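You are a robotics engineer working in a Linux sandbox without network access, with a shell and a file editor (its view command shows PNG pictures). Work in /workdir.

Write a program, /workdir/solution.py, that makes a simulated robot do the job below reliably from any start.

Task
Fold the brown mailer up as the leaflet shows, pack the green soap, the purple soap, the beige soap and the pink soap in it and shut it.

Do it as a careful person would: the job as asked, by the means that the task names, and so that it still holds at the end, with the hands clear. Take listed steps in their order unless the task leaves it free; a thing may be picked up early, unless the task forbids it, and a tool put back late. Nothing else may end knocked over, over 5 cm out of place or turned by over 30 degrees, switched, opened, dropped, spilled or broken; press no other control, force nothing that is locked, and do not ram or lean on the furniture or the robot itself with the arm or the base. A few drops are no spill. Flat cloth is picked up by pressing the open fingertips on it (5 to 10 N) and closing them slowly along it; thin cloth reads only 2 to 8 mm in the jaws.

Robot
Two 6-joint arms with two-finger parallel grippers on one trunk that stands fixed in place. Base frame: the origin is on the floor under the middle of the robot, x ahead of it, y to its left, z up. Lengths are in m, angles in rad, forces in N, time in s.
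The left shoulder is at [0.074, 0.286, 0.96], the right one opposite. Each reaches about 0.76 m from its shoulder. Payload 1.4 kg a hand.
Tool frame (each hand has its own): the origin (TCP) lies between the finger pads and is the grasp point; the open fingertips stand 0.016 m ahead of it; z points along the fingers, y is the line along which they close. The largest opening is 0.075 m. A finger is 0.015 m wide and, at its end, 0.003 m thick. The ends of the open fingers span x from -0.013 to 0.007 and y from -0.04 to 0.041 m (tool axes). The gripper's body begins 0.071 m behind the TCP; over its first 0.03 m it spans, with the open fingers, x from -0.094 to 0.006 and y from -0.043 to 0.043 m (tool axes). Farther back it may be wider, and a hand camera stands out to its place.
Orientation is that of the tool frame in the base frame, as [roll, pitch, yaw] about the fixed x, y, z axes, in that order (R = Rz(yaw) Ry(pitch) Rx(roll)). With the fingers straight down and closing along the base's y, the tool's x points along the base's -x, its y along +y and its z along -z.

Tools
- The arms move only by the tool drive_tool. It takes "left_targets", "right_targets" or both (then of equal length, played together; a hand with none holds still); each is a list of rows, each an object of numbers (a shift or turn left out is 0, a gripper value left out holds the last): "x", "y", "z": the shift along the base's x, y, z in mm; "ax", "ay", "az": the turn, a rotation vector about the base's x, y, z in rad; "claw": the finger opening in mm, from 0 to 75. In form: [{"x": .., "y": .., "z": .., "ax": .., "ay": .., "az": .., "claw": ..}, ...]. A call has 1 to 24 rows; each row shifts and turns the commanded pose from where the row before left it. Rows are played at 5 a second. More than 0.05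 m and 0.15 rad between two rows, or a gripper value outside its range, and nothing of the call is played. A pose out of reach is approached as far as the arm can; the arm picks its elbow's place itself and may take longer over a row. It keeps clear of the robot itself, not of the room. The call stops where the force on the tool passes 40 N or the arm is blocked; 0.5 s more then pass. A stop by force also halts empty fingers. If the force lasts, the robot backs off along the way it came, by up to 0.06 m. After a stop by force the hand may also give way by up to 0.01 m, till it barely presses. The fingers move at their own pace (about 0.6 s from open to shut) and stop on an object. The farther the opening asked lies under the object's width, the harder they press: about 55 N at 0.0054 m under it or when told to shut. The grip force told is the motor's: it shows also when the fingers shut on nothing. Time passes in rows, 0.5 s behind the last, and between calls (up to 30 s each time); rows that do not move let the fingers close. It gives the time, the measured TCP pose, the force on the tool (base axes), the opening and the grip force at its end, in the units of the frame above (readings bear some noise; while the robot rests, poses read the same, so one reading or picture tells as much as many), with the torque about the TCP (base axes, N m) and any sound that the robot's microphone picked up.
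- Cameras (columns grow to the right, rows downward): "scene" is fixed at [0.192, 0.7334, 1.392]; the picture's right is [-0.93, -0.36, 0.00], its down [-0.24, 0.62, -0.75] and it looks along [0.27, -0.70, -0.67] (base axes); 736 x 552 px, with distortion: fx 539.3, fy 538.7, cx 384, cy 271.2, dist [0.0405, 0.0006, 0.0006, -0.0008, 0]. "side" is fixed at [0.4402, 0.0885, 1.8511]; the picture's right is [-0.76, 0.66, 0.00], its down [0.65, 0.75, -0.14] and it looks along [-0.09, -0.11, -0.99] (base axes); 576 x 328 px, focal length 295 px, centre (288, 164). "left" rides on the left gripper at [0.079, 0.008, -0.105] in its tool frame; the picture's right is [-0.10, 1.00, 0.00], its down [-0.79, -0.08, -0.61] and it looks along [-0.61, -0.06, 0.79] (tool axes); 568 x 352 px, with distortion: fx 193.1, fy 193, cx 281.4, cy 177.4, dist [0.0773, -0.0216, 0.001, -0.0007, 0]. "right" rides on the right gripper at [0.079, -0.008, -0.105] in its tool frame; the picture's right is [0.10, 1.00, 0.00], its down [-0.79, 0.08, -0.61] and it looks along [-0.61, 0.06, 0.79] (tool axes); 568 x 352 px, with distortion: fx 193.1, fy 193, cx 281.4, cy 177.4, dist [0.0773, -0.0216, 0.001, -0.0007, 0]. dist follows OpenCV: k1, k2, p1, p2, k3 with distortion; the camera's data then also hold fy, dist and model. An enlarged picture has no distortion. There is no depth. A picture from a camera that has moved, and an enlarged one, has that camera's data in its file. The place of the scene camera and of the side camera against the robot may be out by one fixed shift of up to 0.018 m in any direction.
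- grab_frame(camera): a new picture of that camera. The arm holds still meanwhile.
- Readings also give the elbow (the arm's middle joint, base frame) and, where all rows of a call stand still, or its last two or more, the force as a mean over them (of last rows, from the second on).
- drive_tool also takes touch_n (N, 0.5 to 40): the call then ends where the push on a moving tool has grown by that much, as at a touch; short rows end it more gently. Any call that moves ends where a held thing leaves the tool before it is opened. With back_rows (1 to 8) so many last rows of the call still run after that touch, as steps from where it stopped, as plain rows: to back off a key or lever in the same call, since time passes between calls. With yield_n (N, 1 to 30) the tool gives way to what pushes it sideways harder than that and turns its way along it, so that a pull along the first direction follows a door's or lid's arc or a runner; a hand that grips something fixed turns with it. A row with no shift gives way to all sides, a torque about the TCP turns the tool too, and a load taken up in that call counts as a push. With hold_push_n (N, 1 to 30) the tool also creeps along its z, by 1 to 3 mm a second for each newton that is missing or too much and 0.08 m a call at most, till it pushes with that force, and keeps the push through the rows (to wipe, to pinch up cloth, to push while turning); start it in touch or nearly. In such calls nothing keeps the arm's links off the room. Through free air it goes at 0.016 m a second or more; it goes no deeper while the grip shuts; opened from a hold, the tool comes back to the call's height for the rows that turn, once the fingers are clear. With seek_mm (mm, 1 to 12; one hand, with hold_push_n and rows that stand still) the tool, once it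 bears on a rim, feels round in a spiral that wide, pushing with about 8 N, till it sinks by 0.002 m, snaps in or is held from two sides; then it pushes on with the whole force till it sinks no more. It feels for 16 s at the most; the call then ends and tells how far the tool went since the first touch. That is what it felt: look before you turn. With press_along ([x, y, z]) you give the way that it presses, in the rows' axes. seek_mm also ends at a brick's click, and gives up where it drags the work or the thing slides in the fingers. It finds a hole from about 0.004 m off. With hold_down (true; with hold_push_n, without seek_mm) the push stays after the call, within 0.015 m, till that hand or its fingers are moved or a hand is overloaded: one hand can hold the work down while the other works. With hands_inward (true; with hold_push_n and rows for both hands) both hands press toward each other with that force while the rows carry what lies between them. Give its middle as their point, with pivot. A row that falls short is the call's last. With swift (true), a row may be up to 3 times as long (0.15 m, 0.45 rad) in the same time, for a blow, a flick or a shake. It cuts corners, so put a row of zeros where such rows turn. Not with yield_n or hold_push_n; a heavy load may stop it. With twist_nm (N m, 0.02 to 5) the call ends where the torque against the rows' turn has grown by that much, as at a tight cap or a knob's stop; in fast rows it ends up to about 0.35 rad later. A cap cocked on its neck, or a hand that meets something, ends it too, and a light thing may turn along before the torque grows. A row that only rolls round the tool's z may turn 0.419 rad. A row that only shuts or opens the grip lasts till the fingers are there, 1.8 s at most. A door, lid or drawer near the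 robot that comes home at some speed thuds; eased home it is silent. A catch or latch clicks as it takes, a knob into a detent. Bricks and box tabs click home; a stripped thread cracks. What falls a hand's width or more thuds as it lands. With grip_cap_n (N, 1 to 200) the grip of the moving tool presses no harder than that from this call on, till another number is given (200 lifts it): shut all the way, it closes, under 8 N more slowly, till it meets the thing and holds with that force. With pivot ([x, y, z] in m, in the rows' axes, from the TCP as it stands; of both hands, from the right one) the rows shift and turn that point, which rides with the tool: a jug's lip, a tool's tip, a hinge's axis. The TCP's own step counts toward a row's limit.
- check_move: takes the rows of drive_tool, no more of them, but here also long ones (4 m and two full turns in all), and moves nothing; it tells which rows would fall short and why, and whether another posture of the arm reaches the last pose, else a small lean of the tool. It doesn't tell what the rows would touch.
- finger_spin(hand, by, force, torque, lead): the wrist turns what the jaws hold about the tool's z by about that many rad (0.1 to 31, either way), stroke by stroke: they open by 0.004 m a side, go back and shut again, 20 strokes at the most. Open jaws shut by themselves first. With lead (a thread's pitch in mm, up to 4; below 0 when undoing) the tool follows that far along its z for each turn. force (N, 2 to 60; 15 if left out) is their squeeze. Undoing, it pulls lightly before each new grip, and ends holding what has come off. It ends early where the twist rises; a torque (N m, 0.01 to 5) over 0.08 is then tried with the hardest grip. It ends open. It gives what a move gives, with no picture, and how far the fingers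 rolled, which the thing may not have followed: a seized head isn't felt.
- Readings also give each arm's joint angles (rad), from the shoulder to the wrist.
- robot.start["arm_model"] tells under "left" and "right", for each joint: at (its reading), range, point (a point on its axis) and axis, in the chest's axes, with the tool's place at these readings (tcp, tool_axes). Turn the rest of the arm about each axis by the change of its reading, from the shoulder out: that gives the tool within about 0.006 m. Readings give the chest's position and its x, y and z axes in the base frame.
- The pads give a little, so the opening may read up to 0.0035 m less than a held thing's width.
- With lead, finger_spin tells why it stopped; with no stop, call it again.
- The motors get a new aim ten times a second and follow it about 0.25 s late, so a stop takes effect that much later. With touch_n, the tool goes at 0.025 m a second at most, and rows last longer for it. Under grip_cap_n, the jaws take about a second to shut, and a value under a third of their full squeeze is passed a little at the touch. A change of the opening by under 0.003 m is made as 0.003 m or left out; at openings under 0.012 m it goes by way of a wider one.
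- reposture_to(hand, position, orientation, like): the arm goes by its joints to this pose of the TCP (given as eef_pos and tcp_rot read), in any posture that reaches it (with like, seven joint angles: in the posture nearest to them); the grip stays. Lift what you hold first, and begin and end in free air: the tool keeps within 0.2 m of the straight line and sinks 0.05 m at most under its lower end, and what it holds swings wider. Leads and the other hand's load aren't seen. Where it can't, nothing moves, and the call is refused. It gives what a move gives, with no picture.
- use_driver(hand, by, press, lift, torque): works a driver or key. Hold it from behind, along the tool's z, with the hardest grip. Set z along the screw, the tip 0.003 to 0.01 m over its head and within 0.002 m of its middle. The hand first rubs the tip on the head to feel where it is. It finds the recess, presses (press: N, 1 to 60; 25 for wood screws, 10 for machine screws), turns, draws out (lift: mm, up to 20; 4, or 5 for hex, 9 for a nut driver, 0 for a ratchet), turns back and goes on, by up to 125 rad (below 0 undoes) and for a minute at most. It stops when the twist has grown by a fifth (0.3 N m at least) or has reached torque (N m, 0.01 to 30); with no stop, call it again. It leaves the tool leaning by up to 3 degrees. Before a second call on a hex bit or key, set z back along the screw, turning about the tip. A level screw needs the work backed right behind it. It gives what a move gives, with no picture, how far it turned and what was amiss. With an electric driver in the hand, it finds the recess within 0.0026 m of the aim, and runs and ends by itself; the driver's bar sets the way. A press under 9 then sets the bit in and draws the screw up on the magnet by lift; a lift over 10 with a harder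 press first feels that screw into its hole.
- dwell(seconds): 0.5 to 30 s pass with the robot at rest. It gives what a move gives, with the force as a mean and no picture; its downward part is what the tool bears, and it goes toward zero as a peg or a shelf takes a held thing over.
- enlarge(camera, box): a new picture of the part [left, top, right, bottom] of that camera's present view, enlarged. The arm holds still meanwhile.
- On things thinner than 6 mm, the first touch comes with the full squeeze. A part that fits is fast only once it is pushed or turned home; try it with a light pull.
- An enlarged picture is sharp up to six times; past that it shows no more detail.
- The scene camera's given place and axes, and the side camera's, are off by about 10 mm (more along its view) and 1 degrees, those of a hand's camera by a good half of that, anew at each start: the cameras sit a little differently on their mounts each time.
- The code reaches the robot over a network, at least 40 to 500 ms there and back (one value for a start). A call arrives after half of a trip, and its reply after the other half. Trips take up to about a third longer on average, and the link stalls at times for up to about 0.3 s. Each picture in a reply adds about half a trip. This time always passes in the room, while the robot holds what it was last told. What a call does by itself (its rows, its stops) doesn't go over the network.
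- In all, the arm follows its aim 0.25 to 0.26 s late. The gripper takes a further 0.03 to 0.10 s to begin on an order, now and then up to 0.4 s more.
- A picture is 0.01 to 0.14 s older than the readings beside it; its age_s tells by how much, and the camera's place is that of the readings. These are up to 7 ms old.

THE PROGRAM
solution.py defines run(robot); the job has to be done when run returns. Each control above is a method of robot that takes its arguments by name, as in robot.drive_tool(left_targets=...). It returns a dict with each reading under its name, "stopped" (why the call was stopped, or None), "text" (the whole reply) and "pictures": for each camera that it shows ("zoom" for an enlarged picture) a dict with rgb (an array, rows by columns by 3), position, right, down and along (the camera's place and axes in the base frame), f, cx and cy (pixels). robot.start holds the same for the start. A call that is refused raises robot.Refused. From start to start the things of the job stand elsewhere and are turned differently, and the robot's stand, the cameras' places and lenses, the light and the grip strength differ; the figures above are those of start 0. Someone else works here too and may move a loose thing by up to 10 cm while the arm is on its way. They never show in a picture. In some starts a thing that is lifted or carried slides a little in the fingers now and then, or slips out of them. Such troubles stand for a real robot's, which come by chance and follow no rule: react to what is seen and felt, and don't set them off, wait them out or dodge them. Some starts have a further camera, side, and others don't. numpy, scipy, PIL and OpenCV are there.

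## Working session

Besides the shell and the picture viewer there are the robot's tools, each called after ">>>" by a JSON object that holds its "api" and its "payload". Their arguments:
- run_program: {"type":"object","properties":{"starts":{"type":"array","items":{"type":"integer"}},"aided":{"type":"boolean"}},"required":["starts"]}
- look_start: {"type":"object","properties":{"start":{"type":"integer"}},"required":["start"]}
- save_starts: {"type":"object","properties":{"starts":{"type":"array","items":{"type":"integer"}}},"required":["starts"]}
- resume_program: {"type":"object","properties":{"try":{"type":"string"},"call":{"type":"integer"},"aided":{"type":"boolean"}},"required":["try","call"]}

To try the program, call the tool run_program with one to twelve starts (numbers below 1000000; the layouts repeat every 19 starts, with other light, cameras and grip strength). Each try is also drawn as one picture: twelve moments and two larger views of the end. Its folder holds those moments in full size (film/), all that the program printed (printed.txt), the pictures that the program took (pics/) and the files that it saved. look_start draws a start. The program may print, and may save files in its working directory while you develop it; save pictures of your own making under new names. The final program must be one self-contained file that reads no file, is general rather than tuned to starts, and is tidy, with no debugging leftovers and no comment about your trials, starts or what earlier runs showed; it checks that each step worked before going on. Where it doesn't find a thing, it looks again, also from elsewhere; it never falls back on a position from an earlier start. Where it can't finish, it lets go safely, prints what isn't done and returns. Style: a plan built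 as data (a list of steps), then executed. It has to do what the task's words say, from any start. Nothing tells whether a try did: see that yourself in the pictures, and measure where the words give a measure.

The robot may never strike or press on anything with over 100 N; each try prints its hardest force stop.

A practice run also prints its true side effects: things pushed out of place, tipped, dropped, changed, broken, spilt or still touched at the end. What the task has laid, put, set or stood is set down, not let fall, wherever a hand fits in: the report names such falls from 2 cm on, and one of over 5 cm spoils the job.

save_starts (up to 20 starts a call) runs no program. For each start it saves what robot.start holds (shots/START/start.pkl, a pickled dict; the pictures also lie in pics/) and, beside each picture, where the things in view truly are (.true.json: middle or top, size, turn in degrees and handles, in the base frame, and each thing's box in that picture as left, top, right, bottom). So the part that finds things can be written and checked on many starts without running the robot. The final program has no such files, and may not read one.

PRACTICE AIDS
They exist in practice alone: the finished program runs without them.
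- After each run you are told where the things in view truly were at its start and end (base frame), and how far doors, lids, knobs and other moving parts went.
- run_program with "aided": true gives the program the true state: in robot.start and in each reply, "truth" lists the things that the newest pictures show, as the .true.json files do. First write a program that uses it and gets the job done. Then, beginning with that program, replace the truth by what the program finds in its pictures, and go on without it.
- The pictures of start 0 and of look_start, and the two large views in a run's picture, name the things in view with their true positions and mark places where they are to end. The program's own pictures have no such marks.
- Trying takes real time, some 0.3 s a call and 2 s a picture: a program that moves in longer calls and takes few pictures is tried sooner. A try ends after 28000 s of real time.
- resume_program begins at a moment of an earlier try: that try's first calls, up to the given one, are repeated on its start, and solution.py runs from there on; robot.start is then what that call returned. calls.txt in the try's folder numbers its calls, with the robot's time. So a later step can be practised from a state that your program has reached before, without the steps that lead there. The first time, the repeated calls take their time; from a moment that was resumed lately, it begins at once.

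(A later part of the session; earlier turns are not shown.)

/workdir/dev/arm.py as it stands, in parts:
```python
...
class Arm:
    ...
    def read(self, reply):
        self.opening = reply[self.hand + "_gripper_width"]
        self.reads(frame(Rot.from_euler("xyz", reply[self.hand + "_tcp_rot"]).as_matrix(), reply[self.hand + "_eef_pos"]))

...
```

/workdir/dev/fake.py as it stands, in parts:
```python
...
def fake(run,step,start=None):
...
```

```bash
cd /workdir; cat dev/place.py dev/plan.py dev/fake.py dev/debug.py dev/build.py dev/dryall.sh
```

```text
# ---------------------------------------------------------------- where the work is done

OVERVIEWS = [((0.31, 0.2, 1.0), 5), ((0.36, 0.14, 1.03), 20), ((0.3, 0.33, 1.01), 8), ((0.4, 0.25, 1.0), 12)]
STRIDE = np.array([0.02, 0.02, 10 * DEG])
STRIDES = np.argwhere(np.ones((21, 35, 25))) - (10, 17, 12)
SLIDING_ROOM, FETCHING, TABLE_FRICTION = 18 * MM, 2.5, 0.35


class Worker(Folder):
    """Finds the things, and takes the mailer to where the hands can do each job."""

    def overview(self, place, tilt):
        for arm in self.arms.values():
            goal = frame(rot(-EY * tilt * DEG) @ axes(-EZ, -EX), np.multiply(place, [1, SIDE_OF[arm.hand], 1]))
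            self.move(arm, goal, pace=0.03, claws=WATCH_OPENING)
        return [self.sight(arm) for arm in self.arms.values()]

    def calibrate(self):
        """Find where each hand's camera sits, from how it sees the fingers."""
        self.restart()
        for arm in self.arms.values():
            for x, y, z in ((0.4, 0.24, 0.93), (0.34, 0.3, 0.9), (0.35, 0.15, 0.92)):
                self.move(arm, frame(axes(-EZ, -EX), (x, y * SIDE_OF[arm.hand], z)), pace=0.03)
                shots = []
                for opening in (0.075, 0.05, 0.025):
                    self.set_claw(arm, opening)
                    shots.append((self.shoot(arm), arm.opening))
                arm.mount, share = find_mount(MOUNTS[arm.hand], shots)
                if share > 0.6:
                    break
            else:
                raise Trouble(f"the {arm.hand} camera doesn't show its fingers")

    def explore(self):
        """Find the blank, the table's edge in front of it, the leaflet and the tray."""
        self.calibrate()
        for place, tilt in OVERVIEWS:
            near = self.overview(place, tilt)
            (_, *self.tracker.place[:]), k = max((find_blank(sight), k) for k, sight in enumerate(near))
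            if self.tracker.update([near[k]]):
                self.tracker.update([self.sight(self.watch_mailer(near[1 - k].arm, VIEWPOINTS[0]))])
                far = self.overview((0.47, 0.2, 0.98), 28)
                self.tray, self.edge = find_tray(near + far), self.mailer_cloud()[:, 0].min()
                if self.tray.any():
                    self.fixed = np.vstack([find_leaflet(far, self.edge), rim_of(self.tray) + 8 * MM * EZ])
                    return
        raise Trouble("the blank or the tray is nowhere to be seen")

    def room_at(self, places):
        """How far the mailer would be from other things, the trunk and the table's edge at these places."""
        motions = frame(rot(places[:, 2:] * EZ), places * [1, 1, 0] + (TABLE + MM) * EZ).astype(np.float32)
        rim = apply(inv(self.tracker.box()), self.mailer_cloud()[:len(BLANK.points):4])
        gaps = cKDTree(self.things).query(MAP[:, :, None] + np.outer(np.arange(9) * 0.02, EZ), distance_upper_bound=0.1)[0]
        room = apply(motions, BLANK.outline[0])[..., 0].min(1) - self.edge + SLIDING_ROOM
        for points in apply(motions, rim).swapaxes(0, 1):
            cells = np.clip(np.round((points - MAP[0, 0]) / (MAP_CELL, MAP_CELL, 0.02)), 0, np.array(gaps.shape) - 1).astype(int)
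            room = np.minimum.reduce([room, gaps[tuple(cells.T)], trunk_gap(points)])
        return room

    def handles(self):
        """The grips by which the mailer can be carried."""
        if self.angle("front wall") > 60:
            return FRONT_GRIPS
        return [grip for side in SIDES for grip in EAR_GRIPS[side] if self.angle(f"{side} back ear") > 60]

    def sites(self, station):
        """Ways along which the mailer can be slid, to ever less handy places; the empty way leaves it where it is."""
        cells = STRIDES if self.handles() else STRIDES[STRIDES[:, 2] == 0]
        room, strides = self.room_at(self.tracker.place + cells * STRIDE), norm(cells)
        cells = cells[room >= np.minimum(room[strides == 0] + MM * (strides - 2), SLIDING_ROOM)]
        places, here, tree = self.tracker.place + cells * STRIDE, norm(cells).argmin(), cKDTree(cells)
        far, came = dijkstra(tree.sparse_distance_matrix(tree, 1.8, output_type="coo_matrix"), indices=here, return_predecessors=True)
        cost = 0.2 * far + FETCHING * (far > 0) + (0 if station is None else norm((places - station) / STRIDE))
        for _ in range(40):
            way = [cost.argmin()]
            if cost[way[0]] == np.inf:
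                return
            cost[(norm(cells - cells[way[0]]) < 1.9) & ((far > 0) | (way[0] == here))] = np.inf
            while way[0] != here:
                way.insert(0, came[way[0]])
            yield places[way[1:]]

    def site_for(self, jobs, station):
        """The way to the handiest place at which one of the jobs can be done, and how it is done there."""
        here = self.tracker.place.copy()
        for places in self.sites(station):
            self.tracker.place[:] = [here, *places][-1]
            way = next(filter(None, map(self.plan, filter(None, (make() for make in jobs)))), None)
            self.tracker.place[:] = here
            if way:
                return places, way
        raise OutOfReach("the hands can't get at it")

    def carrying(self, hold, places):
        """A hold on the mailer that goes on to take it through these places."""
        motions = [on_table(*place) @ inv(self.tracker.box()) for place in places]

        def course(turns):
            poses, merit = hold.course(turns)
            return [*poses, *(motion @ poses[-1] for motion in motions)], merit
        return hold._replace(course=course, scenes=hold.scenes + [NOTHING] * len(places), openings=hold.openings + hold.openings[-1:] * len(places))

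    def carry(self, places):
        """Slide the mailer along the places, as far as one hand can take it."""
        def perform(work):
            hold.perform(work)
            arm, motions = work.arm, np.array([on_table(*place) for place in places[:count]]) @ inv(self.tracker.box())
            poses = np.array([arm.aim, *(motions @ arm.aim)])
            drags = TABLE_FRICTION * work.stroke.press * unit(np.diff(apply(poses, TIP), axis=0))
            self.move(arm, poses, arm.force + np.vstack([drags[:1], drags]), settle=3, within=4 * MM)
            self.probe(arm, f'carried miss{arm.miss() / MM}')
            self.tracker.place[:] = places[count - 1] + arm.miss() * [1, 1, 0]
            self.expect(self.tracker.folds, [], 6 * MM)
        for hold in filter(None, (self.handles() and self.grip(self.handles(), 3), self.press(BASE_PRESSES[:3], 9))):
            for count in range(len(places), 0, -1):
                if way := self.plan(Job([self.carrying(stroke, places[:count]) for stroke in hold.strokes], perform, hold.bends)):
                    return self.do(way)
        raise OutOfReach("no hand can move the mailer")

    def work(self, station, *jobs):
        """Do the first of the jobs that can be done, near the station; the mailer is slid there first."""
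        for carried in range(7):
            places, way = self.site_for(jobs, station if carried < 4 else None)
            if not len(places):
                return self.do(way)
            self.carry(places)
            self.survey()
        raise Trouble("the mailer doesn't come to where it is wanted")

    def fold(self, station, *jobs):
        """Do one of the jobs and see what came of it; a mailer that has tipped onto its lid is righted instead."""
        self.work(station, *([lambda: self.held_back_wall("back wall")] if self.tracker.folds[BASE] else jobs))
        self.survey()


# ---------------------------------------------------------------- the plan

SQUARE, ASKEW = np.array([0.41, 0.05, -90 * DEG]), np.array([0.42, 0.08, -35 * DEG])
PACKING = np.array([0.42, 0.08, -45 * DEG])


class Step(NamedTuple):
    what: str
    done: Callable      # these two take the packer
    act: Callable
    tries: int = 5


def folding(name, least, station, *jobs, tries=5):
    """The step that works a crease till it rests at the angle least."""
    return Step(f"folding the {name}", lambda packer: packer.angle(name) >= least,
                lambda packer: packer.fold(station, *(functools.partial(job, packer, name) for job in jobs)), tries)


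def raise_handle(packer):
    """The flat blank can only be dragged; a raised wall or ear lets the hands turn it, too."""
    jobs = [(job, name) for name in RIMS for job in (Packer.front_wall if "wall" in name else Packer.back_ear, Packer.pinch)]
    packer.fold(None, *(functools.partial(job, packer, name) for job, name in jobs))


def rolling(side):
    return Step(f"rolling the {side} wall in", lambda packer: packer.rolled(side),
                lambda packer: packer.fold(SQUARE, lambda: packer.roll(side)))


def packing(name):
    return Step(f"packing the {name}", lambda packer: name in packer.packed, lambda packer: packer.pack(PACKING, name), 8)


PLAN = [
    Step("finding the mailer", lambda packer: packer.tray is not None, Packer.explore, 2),
    Step("raising a panel to hold the blank by", Packer.handles, raise_handle, 12),
    folding("front wall", 79, SQUARE, Packer.front_wall, Packer.pinch, tries=8),
    folding("right back ear", 66, SQUARE, Packer.back_ear, Packer.pinch, tries=8),
    folding("left back ear", 66, SQUARE, Packer.back_ear, Packer.pinch, tries=8),
    folding("back wall", 38, SQUARE, Packer.back_wall, Packer.held_back_wall),
    folding("right front ear", 62, SQUARE, Packer.front_ear),
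    folding("left front ear", 62, SQUARE, Packer.front_ear),
    folding("right outer wall", 35, SQUARE, Packer.outer_wall),
    rolling("right"),
    folding("left outer wall", 35, SQUARE, Packer.outer_wall),
    rolling("left"),
    *map(packing, SOAP_TINTS),
    folding("right wing", 78, SQUARE, Packer.wing),
    folding("left wing", 78, SQUARE, Packer.wing),
    folding("tuck flap", 12, None, Packer.kink),
    folding("tuck flap", 52, ASKEW, Packer.flap),
    folding("lid", 38, ASKEW, Packer.lid),
    folding("lid", 85, ASKEW, Packer.tuck),
]


def carry_out(packer, step):
    """Try the step till it is seen to be done; after trouble, let go and look afresh."""
    shaken, packer.tried = False, {hand: [] for hand in HANDS}
    for _ in range(step.tries):
        try:
            if shaken:
                packer.recover()
            shaken = False
            if step.done(packer):
                return True
            step.act(packer)
        except (Trouble, packer.robot.Refused) as trouble:
            print(f"{step.what}: {trouble}")
            shaken = True
    return not shaken and step.done(packer)


def run(robot):
    packer = Packer(robot)
    undone = list(PLAN)
    while undone and carry_out(packer, undone[0]):
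        del undone[0]
    packer.retire()
    print("Not done: " + ", ".join(dict.fromkeys(step.what for step in undone)) if undone else "The mailer is packed and shut.")
# offline dry run: perfect arms, folds follow the first guess
import sys,os,time; sys.path.insert(0,'/workdir/dev'); os.environ.setdefault('MODS','kin cam blank body arm track table bench skills place pack plan')
from lib import *
import copy,json,traceback
np.set_printoptions(precision=1)
def truth(s):
    t={}
    for f in glob.glob(f'/workdir/shots/{s}/**/*.true.json',recursive=True): t.update({x['name']:x for x in json.load(open(f))['things']})
    return t
class R:
    class Refused(Exception): pass
class Fake(Packer):
    quiet=False; robot=R; log=''
    def play(self,arm,orders,claws,**o):
        arm.order=orders[-1]; arm.claw=float(np.clip(np.ravel(claws)[-1],0,0.075)); arm.opening=max(arm.claw,0.0017)+0.007*(o.get('grip_cap_n')==SOAP_GRIP or bool(arm.load))
        q=arm.solve(arm.aim); arm.q=q-arm.give(q,arm.order); arm.reading=chain(arm.hand,arm.q)[0]
        self.rows=getattr(self,'rows',0)+len(orders)+5; self.heard=['click']*2
    def call(self,*a,**k): return {}
    def probe(self,*a): pass
    note=probe
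    def look(self,arm): return self.sight(arm)
    def sight(self,arm):
        class S: hidden=np.zeros(1)
        return S
    def note_soaps(self,sight,name):
        if self.soaps[name] is None:
            for n in SOAP_TINTS: self.soaps[n]=frame(rot(EZ*self.true[n]['yaw']*DEG),self.true[n]['centre'])
        if np.all(np.abs(apply(inv(self.tracker.box()),self.soaps[name][:3,3])[:2])<(0.055,0.04)): self.packed.add(name)
    def expect(self,folds,creases,slid=0):
        folds=folds.copy(); wings=[BLANK.index[s+' wing'] for s in SIDES]
        for c in creases:
            if c in wings+[FLAP,LID] and self.tracker.folds[c]+0.1<folds[c]<80*DEG: folds[c]*=1.15
            if c==BACK and self.tracker.folds[c]+0.1<folds[c]<60*DEG: folds[c]-=5*DEG
        super().expect(folds,creases,slid)
    def do(self,way):
        c=way.work; nm=way.job.perform.__qualname__.split('.')[1]; self.log+=nm[0].upper() if c.arm.hand=='left' else nm[0]
        super().do(way)
        if 'carry' in way.job.perform.__qualname__: self.log+='(%d,%d,%d)'%tuple(np.round(self.tracker.place*[100,100,1/DEG]))
        if self.tracker.folds[FRONT]>70*DEG: self.tracker.folds[FRONT]=max(self.tracker.folds[FRONT],85*DEG)
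import lib; lib.fit_soap=lambda sight,name,pose,spread:(pose,1)
def fake(run,step,start=None):
    s=pickle.load(open(sorted(glob.glob(f'/workdir/runs/{run}'+('*' if start is None else f'_start{start}')))[0]+f'/state{step:02d}.pkl','rb'))
    b=Fake.__new__(Fake); b.heard=[]; b.arms={h:Arm.__new__(Arm) for h in HANDS}; b.tracker=Tracker.__new__(Tracker); b.tracker.arms=b.arms
    for h,a in b.arms.items():
        a.load=a.lead=a.anchor=None; a.__dict__.update({k:v for k,v in s['arms'][h].items() if k!='holds'})
        if a.load: a.load=Load(*a.load)
    b.tracker.locked=np.zeros(17,bool); b.tracker.update=lambda *a: True; b.tracker.__dict__.update(s['tracker']); b.tracker.adopt(b.tracker.state)
    b.swung=set(); b.tried={h:[] for h in HANDS}; b.fixed,b.tray,b.soaps,b.packed,b.clicks,b.edge=NOTHING,None,dict.fromkeys(SOAP_TINTS),set(),dict.fromkeys(SIDES,0),0.2; b.__dict__.update(s['bench'])
    b.true=truth((start if start is not None else 11)%19); return b
def layout(s):
    b=fake('055',6); t=b.true=truth(s); m=t['brown mailer']; b.tracker.locked[:]=False; b.tracker.folds[:]=0; b.tracker.place[:]=*m['centre'][:2],m['yaw']*DEG
    so=[t[n] for n in SOAP_TINTS]; mid=np.mean([s['centre'] for s in so],0); yaw=np.angle(np.mean([np.exp(1j*s['yaw']*DEG) for s in so]))
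    b.tray=(np.abs((MAP-mid)@rot(EZ*yaw))[...,:2]<(0.088,0.083)).all(-1); c=b.mailer_cloud(); b.edge=c[:,0].min()
    leaf=pickle.load(open('/workdir/dev/leaflets.pkl','rb'))[s]
    b.fixed=np.vstack([leaf,rim_of(b.tray)+0.008*EZ])
    for h,a in b.arms.items(): a.aim=frame(axes(-EZ,-EX),(0.4,0.2*SIDE_OF[h],1.0)); b.play(a,[a.solve(a.aim)],0.07)
    return b
def once(act):
    def f(b):
        if b.stuck: raise Trouble('again')
        try: act(b)
        except OutOfReach: b.stuck=1; raise
    return f
Fake.stuck=0
def dry(b,first=1,last=99):
    import io,contextlib
    for k,step in list(enumerate(PLAN))[first:last]:
        b.log=''; t0=time.time(); o=io.StringIO()
        with contextlib.redirect_stdout(o): ok=carry_out(b,step._replace(act=once(step.act)))
        tr=set(l.split(': ')[-1] for l in o.getvalue().splitlines() if 'slid' not in l)
        print(f'{k}'+b.log+(f' ({time.time()-t0:.0f}s)' if time.time()-t0>20 else '')+(f' !{tr}' if tr else ''),end=' ',flush=True)
        if not ok: print('FAILED',step.what,b.tracker.place*[100,100,1/DEG]); return False
    print('ok'); return True
def why(b,strokes,other=None):
    for st in strokes:
        poses,merit=st.course(st.turns); poses=np.array(poses); ok=np.nonzero(merit>-5)[0]
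        if len(ok)>600: ok=ok[np.argsort(-merit[ok])[:600]]
        poses=poses[:,ok]; o=f'{getattr(st.about,"point",getattr(st.about,"tips",np.zeros(3)))[:2]/MM} n{len(ok)}'
        for arm in b.arms.values():
            free=leeway(arm.solve(poses)).min(0)>0.07
            tr=np.min([trunk_gap(apply(chain(arm.hand,arm.strained(arm.solve(p),st.press*(k>0)))[0],shape(o).hull)).min(1) for k,(p,o) in enumerate(zip(poses,st.openings))],0)>TRUNK_ROOM
            cl=np.array([clearance(arm,at,op,np.vstack([sc,b.things]+([] if other is None else [other]))) for at,op,sc in zip(poses,st.openings,st.scenes)])
            m=free&tr
            o+=f' | {arm.hand[0]} reach{free.sum()} +trunk{m.sum()} clear{(cl.min(0)>=1).sum()} best{cl.min(0).max():.1f} both{(m&(cl.min(0)>=1)).sum()}'+(f' {cl[:,m][:,cl[:,m].min(0).argmax()]}' if m.any() else '')
        print(o)


# ================================================================ DEV ONLY
import pickle, base64, zlib, time, traceback, copy, builtins
from PIL import Image
np.set_printoptions(suppress=True, linewidth=200, precision=1)
class DBG: fresh = {}; calls = 0; truth = {}; time = 0; folds = {}; place = None; cams = {}; grip = {}; probes = 1; notes = 0; states = 0; brief = ''; step = 0; stop = 99
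LOG = open('log.txt', 'w', buffering=1)
def print(*a): builtins.print(*a, file=LOG)
def short(n): return ''.join(w[0] for w in n.split()) + {'wall top': 'T', 'wing': 'g', 'lid': 'id'}.get(n.split(' ', 1)[-1], '')
_call = Driver.call
def call(self, tool, **kw):
    r = _call(self, tool, **kw); DBG.calls += 1; DBG.time = r.get('time', DBG.time)
    for t in r.get('truth') or []:
        DBG.truth[t['name']] = t
    if tool != 'grab_frame': DBG.fresh = {}
    DBG.fresh.update({t['name'][13:].replace('lid wing', 'wing'): t['now'] for t in r.get('truth') or [] if 'now' in t})
    for k, v in r.items():
        if tool != 'check_move' and ((k == 'stopped' and v) or any(w in k for w in ('reach', 'sound', 'hear', 'short', 'micro'))): print(f'   !! c{DBG.calls} {k[:11]}: {str(v)[:110]}')
    DBG.reply = r; DBG.grip.update({h: r[h + '_grasp_force'] for h in HANDS if h + '_grasp_force' in r})
    if r.get('stopped'): print('   ', [(h[0], apply(a.pose(), TIP) / MM, r[h + '_ft_force']) for h, a in self.arms.items()])
    for h, a in self.arms.items():
        if tool == 'drive_tool' and h + '_targets' in kw and norm(r[h + '_ft_force']) > 30: print(f'   ! c{DBG.calls} {h} ft', r[h + '_ft_force'], 'mine', a.effort())
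    return r
Driver.call = call
def snapshot(b):
    t = b.tracker
    return copy.deepcopy(dict(arms={h: dict(a.__dict__, load=a.load and tuple(a.load)) for h, a in b.arms.items()}, tracker={k: v for k, v in t.__dict__.items() if k != 'arms'}))
def restore(b, s):
    for h, a in b.arms.items():
        a.card_tint = a.load = a.lead = a.anchor = None; a.__dict__.update({k: v for k, v in copy.deepcopy(s['arms'][h]).items() if k != 'holds'})
        if a.load: a.load = Load(*a.load)
    b.tracker.locked = np.zeros(17, bool); b.tracker.__dict__.update(copy.deepcopy(s['tracker'])); b.tracker.adopt(b.tracker.state)
_shoot = Bench.shoot
def shoot(self, arm):
    v = _shoot(self, arm); r = DBG.reply
    pickle.dump(dict(pic={k: x for k, x in r['pictures'][arm.hand].items() if k != 'rgb'}, rgb=cv2.imencode('.png', r['pictures'][arm.hand]['rgb'])[1], hand=arm.hand, state=snapshot(self), truth=r.get('truth'), r={k: x for k, x in r.items() if k not in ('pictures', 'truth')}), open(f'c{DBG.calls:04d}_{arm.hand}.pkl', 'wb'))
    return v
Bench.shoot = shoot
def folds_text(b):
    o = ''
    for i, n in enumerate(BLANK.names):
        a, t = b.tracker.folds[i] / DEG, DBG.fresh.get(n)
        if (abs(a - DBG.folds.get(n, (0, 0))[0]) > 2.5 or (t is not None and abs(t - DBG.folds.get(n, (0, 0))[1]) > 2.5)):
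            o += f' {short(n)}={a:.0f}' + (f'({t:.0f})' if t is not None else ''); DBG.folds[n] = (a, t if t is not None else a)
    m = DBG.truth.get('brown mailer')
    p = (round(m['centre'][0] * 1e3), round(m['centre'][1] * 1e3), round(m['centre'][2] * 1e3) - 741, round(m['yaw']), m['tilt']) if m else tuple(np.round(b.tracker.place * [1e3, 1e3, 1 / DEG]).astype(int).tolist())
    if DBG.place is None or np.abs(np.subtract(p, DBG.place)).max() > 2:
        o += ' M' + str(p).replace(' ', ''); DBG.place = p
    return o
_update = Tracker.update
def update(self, sights, creases=None, least=0.7):
    arm = sights[-1].arm
    if creases is not None: pickle.dump(creases, open(f'g{DBG.calls:04d}.pkl', 'wb'))
    p0 = apply(inv(self.box()) @ arm.pose(), TIP); q = _update(self, sights, creases, least); p1 = apply(inv(self.box()) @ arm.pose(), TIP)
    print(f'  c{DBG.calls} ' + ('survey' if creases is not None else f'look {arm.hand[0]}') + f' {self.share:.2f} d{norm(p1 - p0) / MM:.1f}' + folds_text(DBG.bench))
    return q
Tracker.update = update
def describe(b, c):
    R = b.tracker.box()[:3, :3].T @ c.poses()[0][:3, :3]
    return f'{c.arm.hand[0]} s{c.score:.1f} z{np.round(R[:, 2] * 10).astype(int)} x{np.round(R[:, 0] * 10).astype(int)}'
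_do = Bench.do
def do(self, way):
    name = way.job.perform.__qualname__.split('.')[1]; DBG.brief += name[0]
    print(f'  c{DBG.calls} {name} at{np.round(self.tracker.place * [1e3, 1e3, 1 / DEG]).astype(int)}', describe(self, way.work), '| hold ' + describe(self, way.hold) if way.hold else '')
    return _do(self, way)
Bench.do = do
def probe(b, arm, tag=''):
    if DBG.probes: b.shoot(arm)
    T = inv(b.tracker.box()) @ arm.pose()
    print(f'  c{DBG.calls} . {tag} tip{apply(T, TIP) / MM} w{arm.opening / MM:.1f} g{DBG.grip.get(arm.hand, 0):.0f} F{np.round(b.tracker.box()[:3, :3].T @ arm.effort()).astype(int)}' + folds_text(b))
Bench.probe = probe
def note(b, arm, tag):
    if DBG.notes: print(f'  c{DBG.calls} : {tag}')
Bench.note = note
def zoom(b, tag, cam='scene', half=0.16, p=None):
    if cam not in DBG.cams: DBG.cams[cam] = b.call('grab_frame', camera=cam)['pictures'][cam]
    c = DBG.cams[cam]; d = (b.tracker.box()[:3, 3] + [0, 0, 0.05] if p is None else p) - c['position']; z = d @ c['along']
    u = c['cx'] + c['f'] * d @ c['right'] / z; v = c['cy'] + c['f'] * d @ c['down'] / z; H, W = c['rgb'].shape[:2]; h = half * c['f'] / z; w = h * W / H
    r = b.call('enlarge', camera=cam, box=[int(max(0, u - w)), int(max(0, v - h)), int(min(W, u + w)), int(min(H, v + h))])
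    Image.fromarray(r['pictures']['zoom']['rgb']).save(f'z{DBG.calls:04d}_{tag}.png'); print(f'  c{DBG.calls} zoom {tag}' + folds_text(b))
def save_state(b, k):
    s = snapshot(b)
    s['bench'] = {n: v for n, v in b.__dict__.items() if n not in ('robot', 'arms', 'tracker')}
    s['calls'] = DBG.calls; s['step'] = k
    pickle.dump(s, open(f'state{DBG.states:02d}.pkl', 'wb')); DBG.states += 1
def run(robot):
    t0 = time.time(); first = 0
    if STATE:
        b = Packer.__new__(Packer); b.robot = robot; b.heard = []; b.arms = {h: Arm.__new__(Arm) for h in HANDS}; b.tracker = Tracker.__new__(Tracker); b.tracker.arms = b.arms
        b.swung = set(); b.tried = {h: [] for h in HANDS}; b.fixed, b.tray, b.soaps, b.packed, b.clicks, b.edge = NOTHING, None, dict.fromkeys(SOAP_TINTS), set(), dict.fromkeys(SIDES, 0), 0.2
        s = pickle.loads(zlib.decompress(base64.b64decode(STATE))); restore(b, s); b.__dict__.update(s['bench']); first = s['step']; DBG.calls = s['calls']
    else: b = Packer(robot)
    DBG.bench = b; ok = True
    for t in robot.start.get('truth') or []: DBG.truth[t['name']] = t
    try:
        for k, step in list(enumerate(PLAN))[first:DBG.stop]:
            def act(b):
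                print(f'== {k} s{DBG.states} c{DBG.calls} t{DBG.time:.0f} real{time.time() - t0:.0f} cpu{time.process_time():.0f}', step.what); save_state(b, k)
                try: step.act(b)
                except Exception: DBG.brief += '!'; raise
            DBG.brief += f' {k}'
            ok = carry_out(b, step._replace(act=act))
            if not ok: break
        print(f'== {k + bool(ok)} s{DBG.states} c{DBG.calls} end'); save_state(b, k + bool(ok))
        if DBG.stop == 99: b.retire()
    except Exception:
        ok = False; print(traceback.format_exc()); DBG.brief += ' CRASH ' + traceback.format_exc().splitlines()[-1][:100]
    builtins.print('OK' if ok else 'FAIL', f't{DBG.time:.0f} real{time.time() - t0:.0f}', DBG.brief)
import sys,glob,pickle,base64,zlib,ast,os
# build.py exp.py [run step|cNNN]
mods=os.environ.get('MODS','kin cam blank body arm track table bench skills place pack plan').split()
src=''.join(open(f'/workdir/dev/{m}.py').read() for m in mods)+open('/workdir/dev/debug.py').read()+'\n'+open(sys.argv[1]).read()
st=''
if len(sys.argv)>2:
    d=sorted(glob.glob(f'/workdir/runs/{sys.argv[2]}*'))[0]
    if sys.argv[3][0]=='c':
        n=int(sys.argv[3][1:]); s=pickle.load(open(glob.glob(f'{d}/c{n:04d}_*.pkl')[0],'rb'))['state']; s.update(calls=n,step=0); s.setdefault('bench',pickle.load(open(sorted(glob.glob(d+'/state*.pkl'))[-1],'rb'))['bench']); raw=pickle.dumps(s)
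    else: raw=open(f'{d}/state{int(sys.argv[3]):02d}.pkl','rb').read()
    st=base64.b64encode(zlib.compress(raw)).decode()
    print('resume',os.path.basename(d),'call',pickle.loads(raw)['calls'])
src+=f'\nSTATE={st!r}\n'; ast.parse(src); open('/workdir/solution.py','w').write(src)
#!/bin/bash
cd /workdir; export OMP_NUM_THREADS=1 OPENBLAS_NUM_THREADS=1; rm -f /tmp/dry_*.txt
echo "$@" | tr ' ' '\n' | xargs -P2 -I{} sh -c 'timeout 900 python3 dev/dry.py {} > /tmp/dry_{}.txt 2>&1'
for s in "$@"; do cat /tmp/dry_$s.txt; done
```

```bash
cd /workdir; python3 - <<'E'
import re
s=open('dev/fake.py').read()
s=s.replace("or bool(arm.load))\n","or bool(arm.load))+0.004*(abs(arm.claw-0.003)<1e-6)\n")
open('dev/fake.py','w').write(s)
E
(dev/dryall.sh 0 13 14 7 4 5 > /tmp/dry.txt 2>&1 &) ; cat dev/pack.py dev/track.py
```

```text
# ---------------------------------------------------------------- packing

class Slot(NamedTuple):
    """A soap's place in the mailer, where the fingertips lie on it (mm), and the leans that keep the hand off the lid."""

    place: tuple
    tips: tuple
    leans: tuple


class Load(NamedTuple):
    """A soap in a hand; its poses are turned so that the fingers close along their x."""

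    name: str
    turn: float
    held: np.ndarray
    origin: np.ndarray
    goal: np.ndarray    # where it is to lie, if not in the mailer


SLOTS = dict(zip(SOAP_TINTS, [Slot((x, 26, 11), (0, -11, 0), (39, 42)) for x in (-32, 32)]
                 + [Slot((x, -19, 11), (0, -5, -2), (21, 18, 24)) for x in (-32, 32)]))
SOAP_GRIP, SOAP_ROOM, SOAP_SQUEEZE, SOAP_LET_GO = 20, 14 * MM, 8 * MM, 6 * MM
SOAP_VIEWPOINTS = np.array([(0.3, 0, -0.9), (0.4, 0.6, -0.7), (0.4, -0.6, -0.7), (0.75, 0, -0.65)])


def span(turn):
    return np.abs(rot(EZ * turn) @ SOAP)[0]


class Packer(Worker):
    """The ways in which the hands find the soaps and put them in the mailer."""

    def note_soaps(self, sight, name):
        """Take this soap's place from the picture, and those of the others on the tray that aren't known yet."""
        self.soaps[name] = pose = find_soap(sight, name, self.soaps[name])
        if pose is not None and np.all(np.abs(apply(inv(self.tracker.box()), pose[:3, 3])[:2]) < (0.055, 0.04)):
            self.packed.add(name)
        for other in (other for other, known in self.soaps.items() if known is None and other != name):
            pose = find_soap(sight, other, None)
            if pose is not None and norm(MAP[self.tray] - pose[:3, 3]).min() < 0.03:
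                self.soaps[other] = pose

    def seek(self, name):
        """Look for the soap where it was last, then on the tray, in the mailer and between the two."""
        box, tray, last = self.tracker.box(), MAP[self.tray].mean(0), self.soaps[name]
        for way in SOAP_VIEWPOINTS:
            for target in ([] if last is None else [last[:3, 3]]) + [tray, box[:3, 3], (tray + box[:3, 3]) / 2]:
                inside = norm(target - box[:3, 3]) < 0.07
                sight = self.sight(self.watch(list(self.arms.values()), target, way + inside * (0.6 * box[:3, 1] - EZ), 0.24))
                self.tracker.update([sight])
                self.note_soaps(sight, name)
                if self.soaps[name] is not None:
                    return
        raise Trouble(f"the {name} is nowhere to be seen")

    def putting(self, name, goal, held):
        """Tool poses that take the soap, so held, from above its goal down onto it."""
        if goal is None:
            x, y, z = SLOTS[name].place
            way = self.tracker.box() @ frame(p=np.array([(x, -25, 80), (x, y - 6, z + 22), (x, y - 5, z + 4), (x, y, z)]) * MM)
        else:
            way = shifted(goal, np.outer([60, 22, 4, 0], EZ) * MM)
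        return [pose @ inv(held) for pose in way]

    def moving(self, name, turn, tips, leans, goal=None, origin=None):
        """The stroke that takes the soap, with the fingertips at this place on it, and sets it down."""
        def course(turns):
            local = frame(turns, np.array(tips) * MM - turns @ TIP)
            taken = (self.soaps[name] if origin is None else origin) @ frame(rot(EZ * turn)) @ local
            return [shifted(taken, 0.055 * EZ), taken, *self.putting(name, goal, inv(local))], -turns[..., 2, 2]
        turns = np.array([rot(EX * lean * DEG) @ axes(-EZ, -EY) for lean in leans])
        scenes = [self.mailer_cloud()] * 3 + [NOTHING] * 3
        return Stroke(course, turns, scenes, [span(turn) + SOAP_ROOM] * 2 + [span(turn)] * 4, (name, turn, goal), takes=self.soaps[name][:3, 3])

    def packing(self, name):
        """Pick the soap up, in a grip that also suits its place in the mailer."""
        return Job([self.moving(name, turn, *SLOTS[name][1:]) for turn in (0, np.pi)], self.take)

    def shifting(self, name):
        """Pick the soap up, to lay it where it is or on a free part of the tray, turned so that it can be packed from there."""
        others = [pose[:3, 3] for each, pose in self.soaps.items() if pose is not None and each != name] + [NOTHING[0]]
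        free = without(MAP[ndimage.binary_erosion(self.tray, iterations=8)] * [1, 1, 0] + ON_TRAY * EZ, others, 0.07)
        arm, goals = self.arms["right" if MAP[self.tray][:, 1].mean() < 0.1 else "left"], []
        for place in [*free[np.argsort(norm(free - SHOULDER[arm.hand] - 0.39 * EX))[:1]], self.soaps[name][:3, 3]]:
            outward = np.arctan2(*(place - SHOULDER[arm.hand])[1::-1]) - np.pi / 2
            for aside in range(-60, 61, 15):
                goal = frame(rot(EZ * (outward + aside * DEG)), place)
                if again := self.best(arm, [self.moving(name, 0, *SLOTS[name][1:], goal, goal)]):
                    goals.append((again.score, goal))
        goals = [goal for _, goal in sorted(goals, key=lambda each: -each[0])]
        return Job([self.moving(name, turn * DEG, (0, 0, -2), range(0, 49, 6), goal @ frame(rot(EZ * (turn + end) * DEG)))
                    for goal in goals[:4] for turn in (0, 90, 180, 270) for end in (0, 180)], self.take)

    def take(self, work):
        arm, (name, turn, goal) = work.arm, work.stroke.about
        self.travel(arm, work.poses()[0], span(turn) + SOAP_ROOM)
        for _ in range(3):
            self.soaps[name], _ = fit_soap(self.sight(arm), name, self.soaps[name], NEARBY)
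            if self.soaps[name] is None:
                raise Trouble(f"the {name} isn't where it was")
            off = norm(work.poses()[0][:3, 3] - arm.aim[:3, 3])
            self.move(arm, work.poses()[0], settle=1, within=2 * MM)
            if off < 8 * MM:
                break
        taken, origin, arm.lead = work.poses()[1], self.soaps[name] @ frame(rot(EZ * turn)), np.zeros(3)
        self.move(arm, shifted(taken, 0.022 * EZ), pace=0.01, settle=1, within=2 * MM)
        self.move(arm, taken, pace=0.008, settle=1)
        self.probe(arm, f'at soap miss{arm.miss() / MM}')
        for _ in range(2):
            self.set_claw(arm, span(turn) - SOAP_SQUEEZE, grip_cap_n=SOAP_GRIP)
        self.soaps[name] = None
        if abs(arm.opening + MM - span(turn)) > 4 * MM:
            self.set_claw(arm, span(turn) + SOAP_ROOM)
            raise Trouble(f"the fingers missed the {name}")
        arm.load = Load(name, turn, inv(taken) @ origin, origin, goal)
        self.leave(arm, shifted(taken, 0.07 * EZ))

    def put(self, arm):
        """Carry the held soap to its goal, see how it sits in the fingers, and set it down."""
        name, turn, held, _, goal = arm.load
        self.travel(arm, self.putting(name, goal, held)[0], arm.claw)
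        sight = self.look(arm) if goal is None else self.sight(arm)
        if arm.opening < span(turn) - 5 * MM:
            arm.load = None
            raise Trouble(f"the {name} has slipped out")
        sight.hidden[:], expected = 0, arm.pose() @ held
        seen, _ = fit_soap(sight, name, expected @ frame(rot(-EZ * turn)), IN_HAND)
        slid = 0 if seen is None else seen[:3, 3] - expected[:3, 3]
        print('   slid', None if seen is None else (self.tracker.box()[:3, :3].T @ slid / MM, rotvec((inv(expected) @ seen)[:3, :3]) / DEG))
        poses = shifted(np.array(self.putting(name, goal, held)), -slid)
        self.move(arm, poses[0], settle=1, within=2 * MM)
        self.move(arm, poses[1], pace=0.01, settle=2, within=2 * MM)
        self.move(arm, poses[2:], [0 * EZ, -3 * EZ], pace=0.005)
        self.probe(arm, f'put miss{arm.miss() / MM}')
        if arm.miss()[2] > 9 * MM:
            self.move(arm, poses[1::-1])
            raise Trouble(f"something is in the way of the {name}")
        self.set_claw(arm, span(turn) + SOAP_LET_GO)
        arm.load, self.soaps[name] = None, shifted(poses[-1], slid) @ held @ frame(rot(-EZ * turn))
        self.move(arm, poses[1::-1])
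        self.tracker.doubt(3 * MM)

    def pack(self, station, name):
        """Take the soap a step on its way into the mailer, and see where it lies then."""
        if not any(arm.load for arm in self.arms.values()):
            if self.soaps[name] is None:
                return self.seek(name)
            try:
                self.work(station, lambda: self.packing(name))
            except OutOfReach:
                self.work(None, lambda: self.shifting(name))
        self.put(next(arm for arm in self.arms.values() if arm.load))
        self.seek(name)

    def recover(self):
        if self.tray is not None:
            self.survey()

    def retire(self):
        """Set down what is still held, and take the hands away."""
        for arm in self.arms.values():
            with contextlib.suppress(Trouble, self.robot.Refused):
                self.let_go()
                if arm.load:
                    arm.load = arm.load._replace(goal=arm.load.origin)
                    self.put(arm)
                self.park(arm)


# ---------------------------------------------------------------- finding the cameras, the hands and the mailer

def edge_search(image, uv, normals, reach, blur, hidden=None):
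    """Along each normal, within reach pixels: where the image falls most steeply, and by how much."""
    most = np.ceil(np.max(reach)) + 1
    steps = np.arange(-most, most + 0.1, 0.5 if most < 10 else 1)
    grid = uv[:, None] + steps[:, None] * normals[:, None]
    fall = -np.gradient(sample(cv2.GaussianBlur(image, (0, 0), blur), grid), steps, axis=1) * (blur + 0.6)
    away = steps / np.reshape(reach, (-1, 1))
    fall *= np.where(np.abs(away) <= 1, 1 - 0.4 * away ** 2, 0)
    if hidden is not None:
        fall *= sample(hidden, grid) < 0.1
    return peak(fall, steps)


def picture_normals(view, camera, points, tangents, outward):
    """The points' pixels, and there the unit normals of their edges, on the outward side."""
    uv = view.project(points, camera)
    along = view.project(points + tangents * MM, camera) - uv
    normals = unit(along[:, ::-1] * [1, -1])
    return uv, normals * np.sign((normals * (view.project(points + outward * MM, camera) - uv)).sum(1))[:, None]


def find_mount(nominal, shots):
    """The hand camera's pose in its tool frame, from the fingers' outlines in pictures at several openings."""
    z = np.r_[np.linspace(-36, 10, 24), 15]
    is_tip = np.tile(z > 14, 2)
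    side, z = np.repeat([1, -1], len(z)), np.tile(z, 2)
    thickness = np.interp(z, PAD_Z, PAD_THICKNESS) * np.where(is_tip, 0.5, 1)
    mount, spread = nominal, np.array([0.005, 0.005, 0.01, 0.008, 0.008, 0.008])
    for reach in (22, 14, 8, 5, 4, 3, 3):
        seen = []
        for view, opening in shots:
            points = np.column_stack([6 + 0 * z, side * (opening / MM / 2 + thickness), z]) * MM
            slope = (np.interp(z + 1, PAD_Z, PAD_THICKNESS) - thickness) * side
            uv, normals = picture_normals(view, mount, points, np.column_stack([0 * z, slope, 1 + 0 * z]), side[:, None] * EY)
            normals[is_tip] = unit(uv[is_tip] - view.project(points[is_tip] - [0, 0, 2 * MM], mount))
            darkness = -np.minimum(view.rgb.max(2), 2 * np.median(view.rgb[-25:, 200:360].max(2)) + 60)
            offset, strength = edge_search(darkness, uv, normals, np.where(is_tip, 2 * reach, reach), 0.7)
            good = (strength > 6) & (~is_tip | (reach < 10))
            seen.append((view, points[good], (uv + offset[:, None] * normals)[good], normals[good] * (1 + is_tip[good, None])))

        def misfit(d):
            off = [((view.project(p, nudge(nominal, d)) - uv) * n).sum(1) / (0.12 * reach) for view, p, uv, n in seen]
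            return np.concatenate(off + [d / spread])
        begin = np.r_[(inv(nominal) @ mount)[:3, 3], rotvec((inv(nominal) @ mount)[:3, :3])]
        fit = least_squares(misfit, begin, loss="soft_l1" if reach > 6 else "cauchy", x_scale=0.003)
        mount = nudge(nominal, fit.x)
    return mount, np.sum(np.abs(fit.fun[:-6]) < 2.5) / len(z) / len(shots)


def tints(rgb):
    """For each pixel, how warm and how green its colour is, whatever its brightness."""
    sharp, soft = (np.log(cv2.GaussianBlur(rgb, (0, 0), blur) + 8) for blur in (0.7, 1.3))
    return np.dstack([sharp[..., 0] - sharp[..., 2], soft @ np.float32([-0.5, 1, -0.5])])


class Sight:
    """A hand camera's picture, sorted into card, other things, and what the robot itself may hide."""

    def __init__(self, arm, view, other):
        self.arm, self.q, self.view, self.tints = arm, arm.q + arm.give(arm.q, arm.order), view, tints(view.rgb)
        self.brown = view.rgb[..., 0] - view.rgb[..., 2]
        self.hidden = np.ones_like(self.brown)
        self.hidden[3:-3, 3:-3] = 0
        own = np.vstack([shape(arm.opening).skin, apply(arm.load.held @ frame(rot(-EZ * arm.load.turn)), SOAP_SKIN) if arm.load else NOTHING])
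        points = np.vstack([apply(arm.pose(), own[own[:, 2] > -0.095]), arm_cloud(other, other.pose()[None], other.opening)])
        local = apply(inv(self.camera()), points)
        for uv, depth in zip(view.pixels(local), local[:, 2]):
            if depth > 0.02:
                cv2.circle(self.hidden, (round(uv[0]), round(uv[1])), round(2 + 0.008 * view.focal[0] / depth), 1, -1)
        self.card_tint = self.warmest() if arm.card_tint is None else arm.card_tint
        warmer, greener = np.moveaxis(self.tints - np.float32(self.card_tint), -1, 0)
        self.card = np.clip(1.5 + warmer / 0.28, 0, 1) * (np.abs(greener) < 0.11)

    def warmest(self):
        """The tint of the warm patches on the table, before it is known where the card lies."""
        tint, seen = from_above(self, self.tints)
        tint = tint[seen & (np.abs(MAP[..., :2] - (0.45, 0.15)) < (0.25, 0.4)).all(-1)]
        return np.median(tint[tint[:, 0] >= min(np.quantile(tint[:, 0], 0.2) + 0.33, tint[:, 0].max())], 0)

    def camera(self, errors=None):
        return self.arm.placed(self.q, errors) @ self.arm.mount

    def silhouette(self, frames, scale, camera=None):
        """The part of the picture, at this scale, that the mailer would fill."""
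        local = inv(self.camera() if camera is None else camera) @ frames
        T = local[BLANK.rim_owner]
        points = turned(T[:, :3, :3], BLANK.rim) + T[:, :3, 3]
        mask = np.zeros((self.view.size[::-1] * scale).astype(int), np.uint8)
        for face in (-HALF_CARD, HALF_CARD) if scale > 1 else (0,):
            p = points + face * T[:, :3, 2]
            uv = np.round(((self.view.pixels(p) + 0.5) * scale - 0.5) * 16).astype(np.int32)
            for rim, ahead in zip(np.split(uv, BLANK.rim_ends), np.split(p[:, 2] > 0.015, BLANK.rim_ends)):
                if ahead.sum() > 2:
                    cv2.fillPoly(mask, [rim[ahead]], 1, shift=4)
        return mask

    def gains(self, frames):
        """At half the scale, what it speaks for a model that it covers each pixel."""
        _, blobs = cv2.connectedComponents((self.card > 0.5).astype(np.uint8))
        own = np.isin(blobs, blobs[self.silhouette(frames, 1) > 0])
        gain = (self.card * (1 + 0.8 * own) - 1) * (1 - self.hidden)
        return 4 * cv2.resize(gain.astype(np.float32), None, fx=0.5, fy=0.5, interpolation=cv2.INTER_AREA)


class Tracker:
    """A Kalman filter over the errors of both arms, the mailer's place and its folds, fed with its silhouettes."""

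    MAILER, PLACE, FOLDS = slice(2 * ERRORS, None), slice(2 * ERRORS, 2 * ERRORS + 3), slice(2 * ERRORS + 3, None)

    def __init__(self, arms):
        self.arms = arms
        self.state = np.r_[ERROR_MEAN, ERROR_MEAN, np.zeros(3 + len(BLANK.names))]
        self.cov = np.diag(np.r_[ERROR_SPREAD, ERROR_SPREAD, 0.03, 0.03, 0.1, np.zeros(len(BLANK.names))] ** 2)
        self.slots = {hand: np.arange(ERRORS) + i * ERRORS for i, hand in enumerate(HANDS)}
        self.last = {hand: arm.q for hand, arm in arms.items()}
        self.locked = np.zeros(len(BLANK.names), bool)
        self.adopt(self.state)

    def adopt(self, state):
        self.state, self.place, self.folds = state, state[self.PLACE], state[self.FOLDS]
        for hand, arm in self.arms.items():
            arm.errors = state[self.slots[hand][0]:self.slots[hand][-1] + 1]

    def box(self):
        return on_table(*self.place)

    def frames(self, folds=None):
        return BLANK.frames(self.box(), self.folds if folds is None else folds)

    def doubt(self, slid=0, creases=(), by=8 * DEG):
        """Allow for the mailer having slid and turned, and for these creases having changed."""
        spread = np.zeros(len(self.state))
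        spread[self.PLACE] = slid, slid, 10 * slid
        spread[self.FOLDS][list(creases)] = by
        spread[self.FOLDS][self.locked] = 0
        self.cov = self.cov + np.diag(spread ** 2)

    def pin(self, creases, angles):
        """These creases are known to stand at these angles."""
        slots, self.folds[creases] = self.FOLDS.start + np.array(creases), angles
        self.cov[slots], self.cov[:, slots] = 0, 0

    def age(self, arm):
        """What was left over of an arm's error fades as its posture changes."""
        kept = np.exp(-0.05 - norm(arm.q - self.last[arm.hand]) / 0.6)
        slots, self.last[arm.hand] = self.slots[arm.hand][LEFTOVER], arm.q
        self.state[slots] *= kept
        self.cov[slots] *= kept
        self.cov[:, slots] *= kept
        self.cov[slots, slots] += (1 - kept ** 2) * ERROR_SPREAD[LEFTOVER] ** 2

    def search(self, sights, swung):
        """The state in which the mailer, shifted and with its creases swung, best covers the card in the pictures.
        What is far from what was expected needs the more evidence, the surer that was."""
        expected, spread = self.state[self.MAILER].copy(), np.sqrt(np.abs(np.diag(self.cov)[self.MAILER]))
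        spread = np.maximum(spread, np.r_[5 * MM, 5 * MM, np.full(len(spread) - 2, 2 * DEG)])
        seen = [(sight, sight.camera(), sight.gains(self.frames())) for sight in sights]
        wide, loose = ([], []) if swung is None else ([i for i in swung if not self.locked[i]], np.nonzero(~self.locked)[0])

        @functools.cache
        def worth(x):
            if x[3] and not LEAST_TILT < x[3] < x[3 + BACK] + LEAST_TILT:
                return -np.inf
            frames = BLANK.frames(on_table(*x[:3]), np.array(x[3:]))
            covered = sum(gain[sight.silhouette(frames, 0.5, camera) > 0].sum() for sight, camera, gain in seen)
            return covered - 45 * np.log1p(((x - expected) / spread) ** 2).sum()

        def varied(x, i, values):
            return max((x[:i] + (value,) + x[i + 1:] for value in (x[i], *values)), key=worth)

        def polished(x, step, creases=()):
            for _ in range(4):
                begun = x
                for i in [0, 1, 2, *(3 + crease for crease in creases)]:
                    size = MM if i < 2 else 0.5 * DEG if i == 2 else DEG
                    x = varied(x, i, x[i] + step * size * np.array([-1, 1, -2, 2, -3, 3] if i < 3 else [-1, 1, -2, 2]))
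                if x[:3] == begun[:3]:
                    break
            return x
        beam = [polished(polished(tuple(expected), 16), 6)]
        for _ in wide[:4]:
            swings = {varied(x, 3 + i, np.arange(0, 170, 12) * DEG) for x in beam for i in wide} - set(beam)
            better = {polished(x, 5, wide) for x in sorted(swings, key=worth)[-4:]}
            beam = sorted(better.union(beam), key=worth)[-3:]
        best = np.array(polished(polished(beam[-1], 3, loose), 1.5, loose))
        self.cov = self.cov + np.diag(np.r_[np.zeros(2 * ERRORS), np.minimum(np.abs(best - expected), 3 * spread)] ** 2)
        if not best[3]:
            self.pin([BASE], 0)
        return np.r_[self.state[:2 * ERRORS], best]

    def outline(self, sight):
        """The mailer's outline as the camera should see it: pixels, normals, and how each moves with the state."""
        arm, view, camera, frames = sight.arm, sight.view, sight.camera(), self.frames()
        own = np.tile(np.nonzero(~BLANK.at_root)[0], 2)
        owner = BLANK.owner[own]
        R = frames[owner, :3, :3]
        points, along = turned(R, BLANK.points[own]) + frames[owner, :3, 3], turned(R, np.cross(BLANK.normals[own], EZ))
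        aside = np.cross(along, unit(camera[:3, 3] - points)) * np.repeat([1, -1], len(own) // 2)[:, None]
        broadside, aside = norm(aside), unit(aside)
        faces = R[:, :, 2] * np.sign((R[:, :, 2] * aside).sum(1))[:, None]
        points = points + HALF_CARD * np.where((BLANK.beyond[own] < 0)[:, None], faces, aside)
        uv, normals = picture_normals(view, camera, points, along, aside)
        mask = sight.silhouette(frames, 2).astype(np.float32)
        keep = view.holds(uv) & (sample(sight.hidden, uv) < 0.1) & (broadside > 0.35)
        for beyond in (0.9, 2, 3.5):
            keep &= sample(mask, 2 * (uv + beyond * normals) + 0.5) < 0.5
        points, uv, normals, owner = points[keep], uv[keep], normals[keep], owner[keep]
        slope = np.column_stack([((view.project(points + 1e-5 * e, camera) - uv) * normals).sum(1) / 1e-5 for e in np.eye(3)])
        lines = np.hstack([slope, np.cross(points, slope)])
        H = np.zeros((len(points), len(self.state)))
        for slot, change in zip(self.slots[arm.hand], np.eye(ERRORS) * 1e-5):
            motion = sight.camera(arm.errors + change) @ inv(camera)
            H[:, slot] = -lines @ np.r_[motion[:3, 3], rotvec(motion[:3, :3])] / 1e-5
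        H[:, self.PLACE] = np.column_stack([slope[:, :2], lines @ np.r_[np.cross(self.box()[:3, 3], EZ), EZ]])
        hinges, ways = BLANK.hinges(frames)
        H[:, self.FOLDS] = lines @ np.hstack([np.cross(hinges, ways), ways]).T * BLANK.carries.T[owner]
        return uv, normals, H

    def fit(self, sights, guess):
        """Suit the state to the outlines in the pictures; gives the share of them that is found where it should be."""
        prior, prior_cov = self.state.copy(), self.cov
        self.adopt(guess)
        for most in (20, 12, 8, 5, 3, 3):
            rows = []
            for sight in sights:
                uv, normals, H = self.outline(sight)
                if len(uv):
                    reach = np.minimum(most, 3 + 3 * np.sqrt(np.abs(((H @ prior_cov) * H).sum(1))))
                    image = sight.brown if most < 5 else 20 * sight.card
                    offset, strength = edge_search(image, uv, normals, reach, 0.7 + most / 30, sight.hidden)
                    inner, outer = (sample(sight.card, uv + (offset + k)[:, None] * normals) for k in (-1.5, 3))
                    rows.append((H, offset, reach, (strength > 2.5) & (inner > 0.3) & (outer < 0.5)))
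            if not rows:
                return 0.5
            H, offset, reach, found = map(np.concatenate, zip(*rows))
            wanted, change, noise = offset + H @ (self.state - prior), self.state - prior, 0.2 + reach / 8
            for slack in (3, 2, 1, 1):
                weights = found / (1 + ((wanted - H @ change) / noise / slack) ** 2) ** 2 / (3 * noise) ** 2
                cov = np.linalg.solve(np.eye(len(prior)) + prior_cov @ (H.T * weights) @ H, prior_cov)
                change = cov @ (H.T * weights) @ wanted
            self.adopt(prior + change)
        self.cov = (cov + cov.T) / 2
        return (np.sum(found & (np.abs(wanted - H @ change) < 1.3)) + 5) / (len(found) + 10)

    def update(self, sights, swung=None, least=0.7):
        """Take in pictures, after these creases may have swung; tells whether the mailer was made out in them."""
        for sight in sights:
            self.age(sight.arm)
        state, cov = self.state.copy(), self.cov
        self.share = self.fit(sights, self.search(sights, swung))
        if self.share < least:
            self.adopt(state)
            self.cov = cov
            return False
        for sight in sights:
            inside = cv2.erode(sight.silhouette(self.frames(), 1), np.ones((5, 5))) > sight.hidden
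            if sight.arm.card_tint is None and inside.sum() > 500:
                sight.arm.card_tint = np.median(sight.tints[inside], 0)
        return True
```

```bash
cd /workdir; echo "DBG.stop=99; DBG.notes=1" > /tmp/e.py; python3 dev/build.py /tmp/e.py; python3 -c "import ast;ast.parse(open('solution.py').read())"; python3 -m pyflakes solution.py 2>/dev/null | head; sleep 200; cat /tmp/dry_*.txt | cut -c1-400
```

```text
L0: 1Pb 2 3C(36,8,-84)Pb 4PB 5Ht 6b 7B 8b 9c(40,4,-94)r 10B 11R 12C(42,8,-44)t 13t 14t 15t 16C(42,4,-84)b 17B 18T 19C(42,8,-34)S 20S 21t ok
L13: 1Pb 2C(44,21,-86)Pb 3 4PC(46,15,-6)B 5TTT 6C(46,15,-116)b 7B 8b 9C(44,15,-96)r 10B 11R 12c(46,11,-56)t 13t 14tt 15tt 16b 17C(44,11,-86)B 18T 19S 20C(46,11,-56)S 21t ok
L14: 1Pb 2 3C(34,11,-42)PC(30,15,-62)b 4PB 5C(34,15,-42)HC(30,19,-112)TT 6b 7C(36,17,-132)B 8b 9C(40,23,-102)r 10c(40,11,-102)B 11R 12c(40,9,-52)t 13tt 14tt 15T 16b 17b 18T 19S 20S 21t ok
L4: 1PPb L7: 1Pb 2C(33,26,-123)Pc(37,30,-143)B 3 4PB 5C(31,30,-73)C(37,18,-23)HC(33,26,-53)TT (22s) 6b 7C(41,24,-53)B 8b 9C(41,20,-83)r 10B 11R 12C(45,16,-43)t 13t 14T 15T 16C(43,16,-93)b 17B 18T 19S 
```

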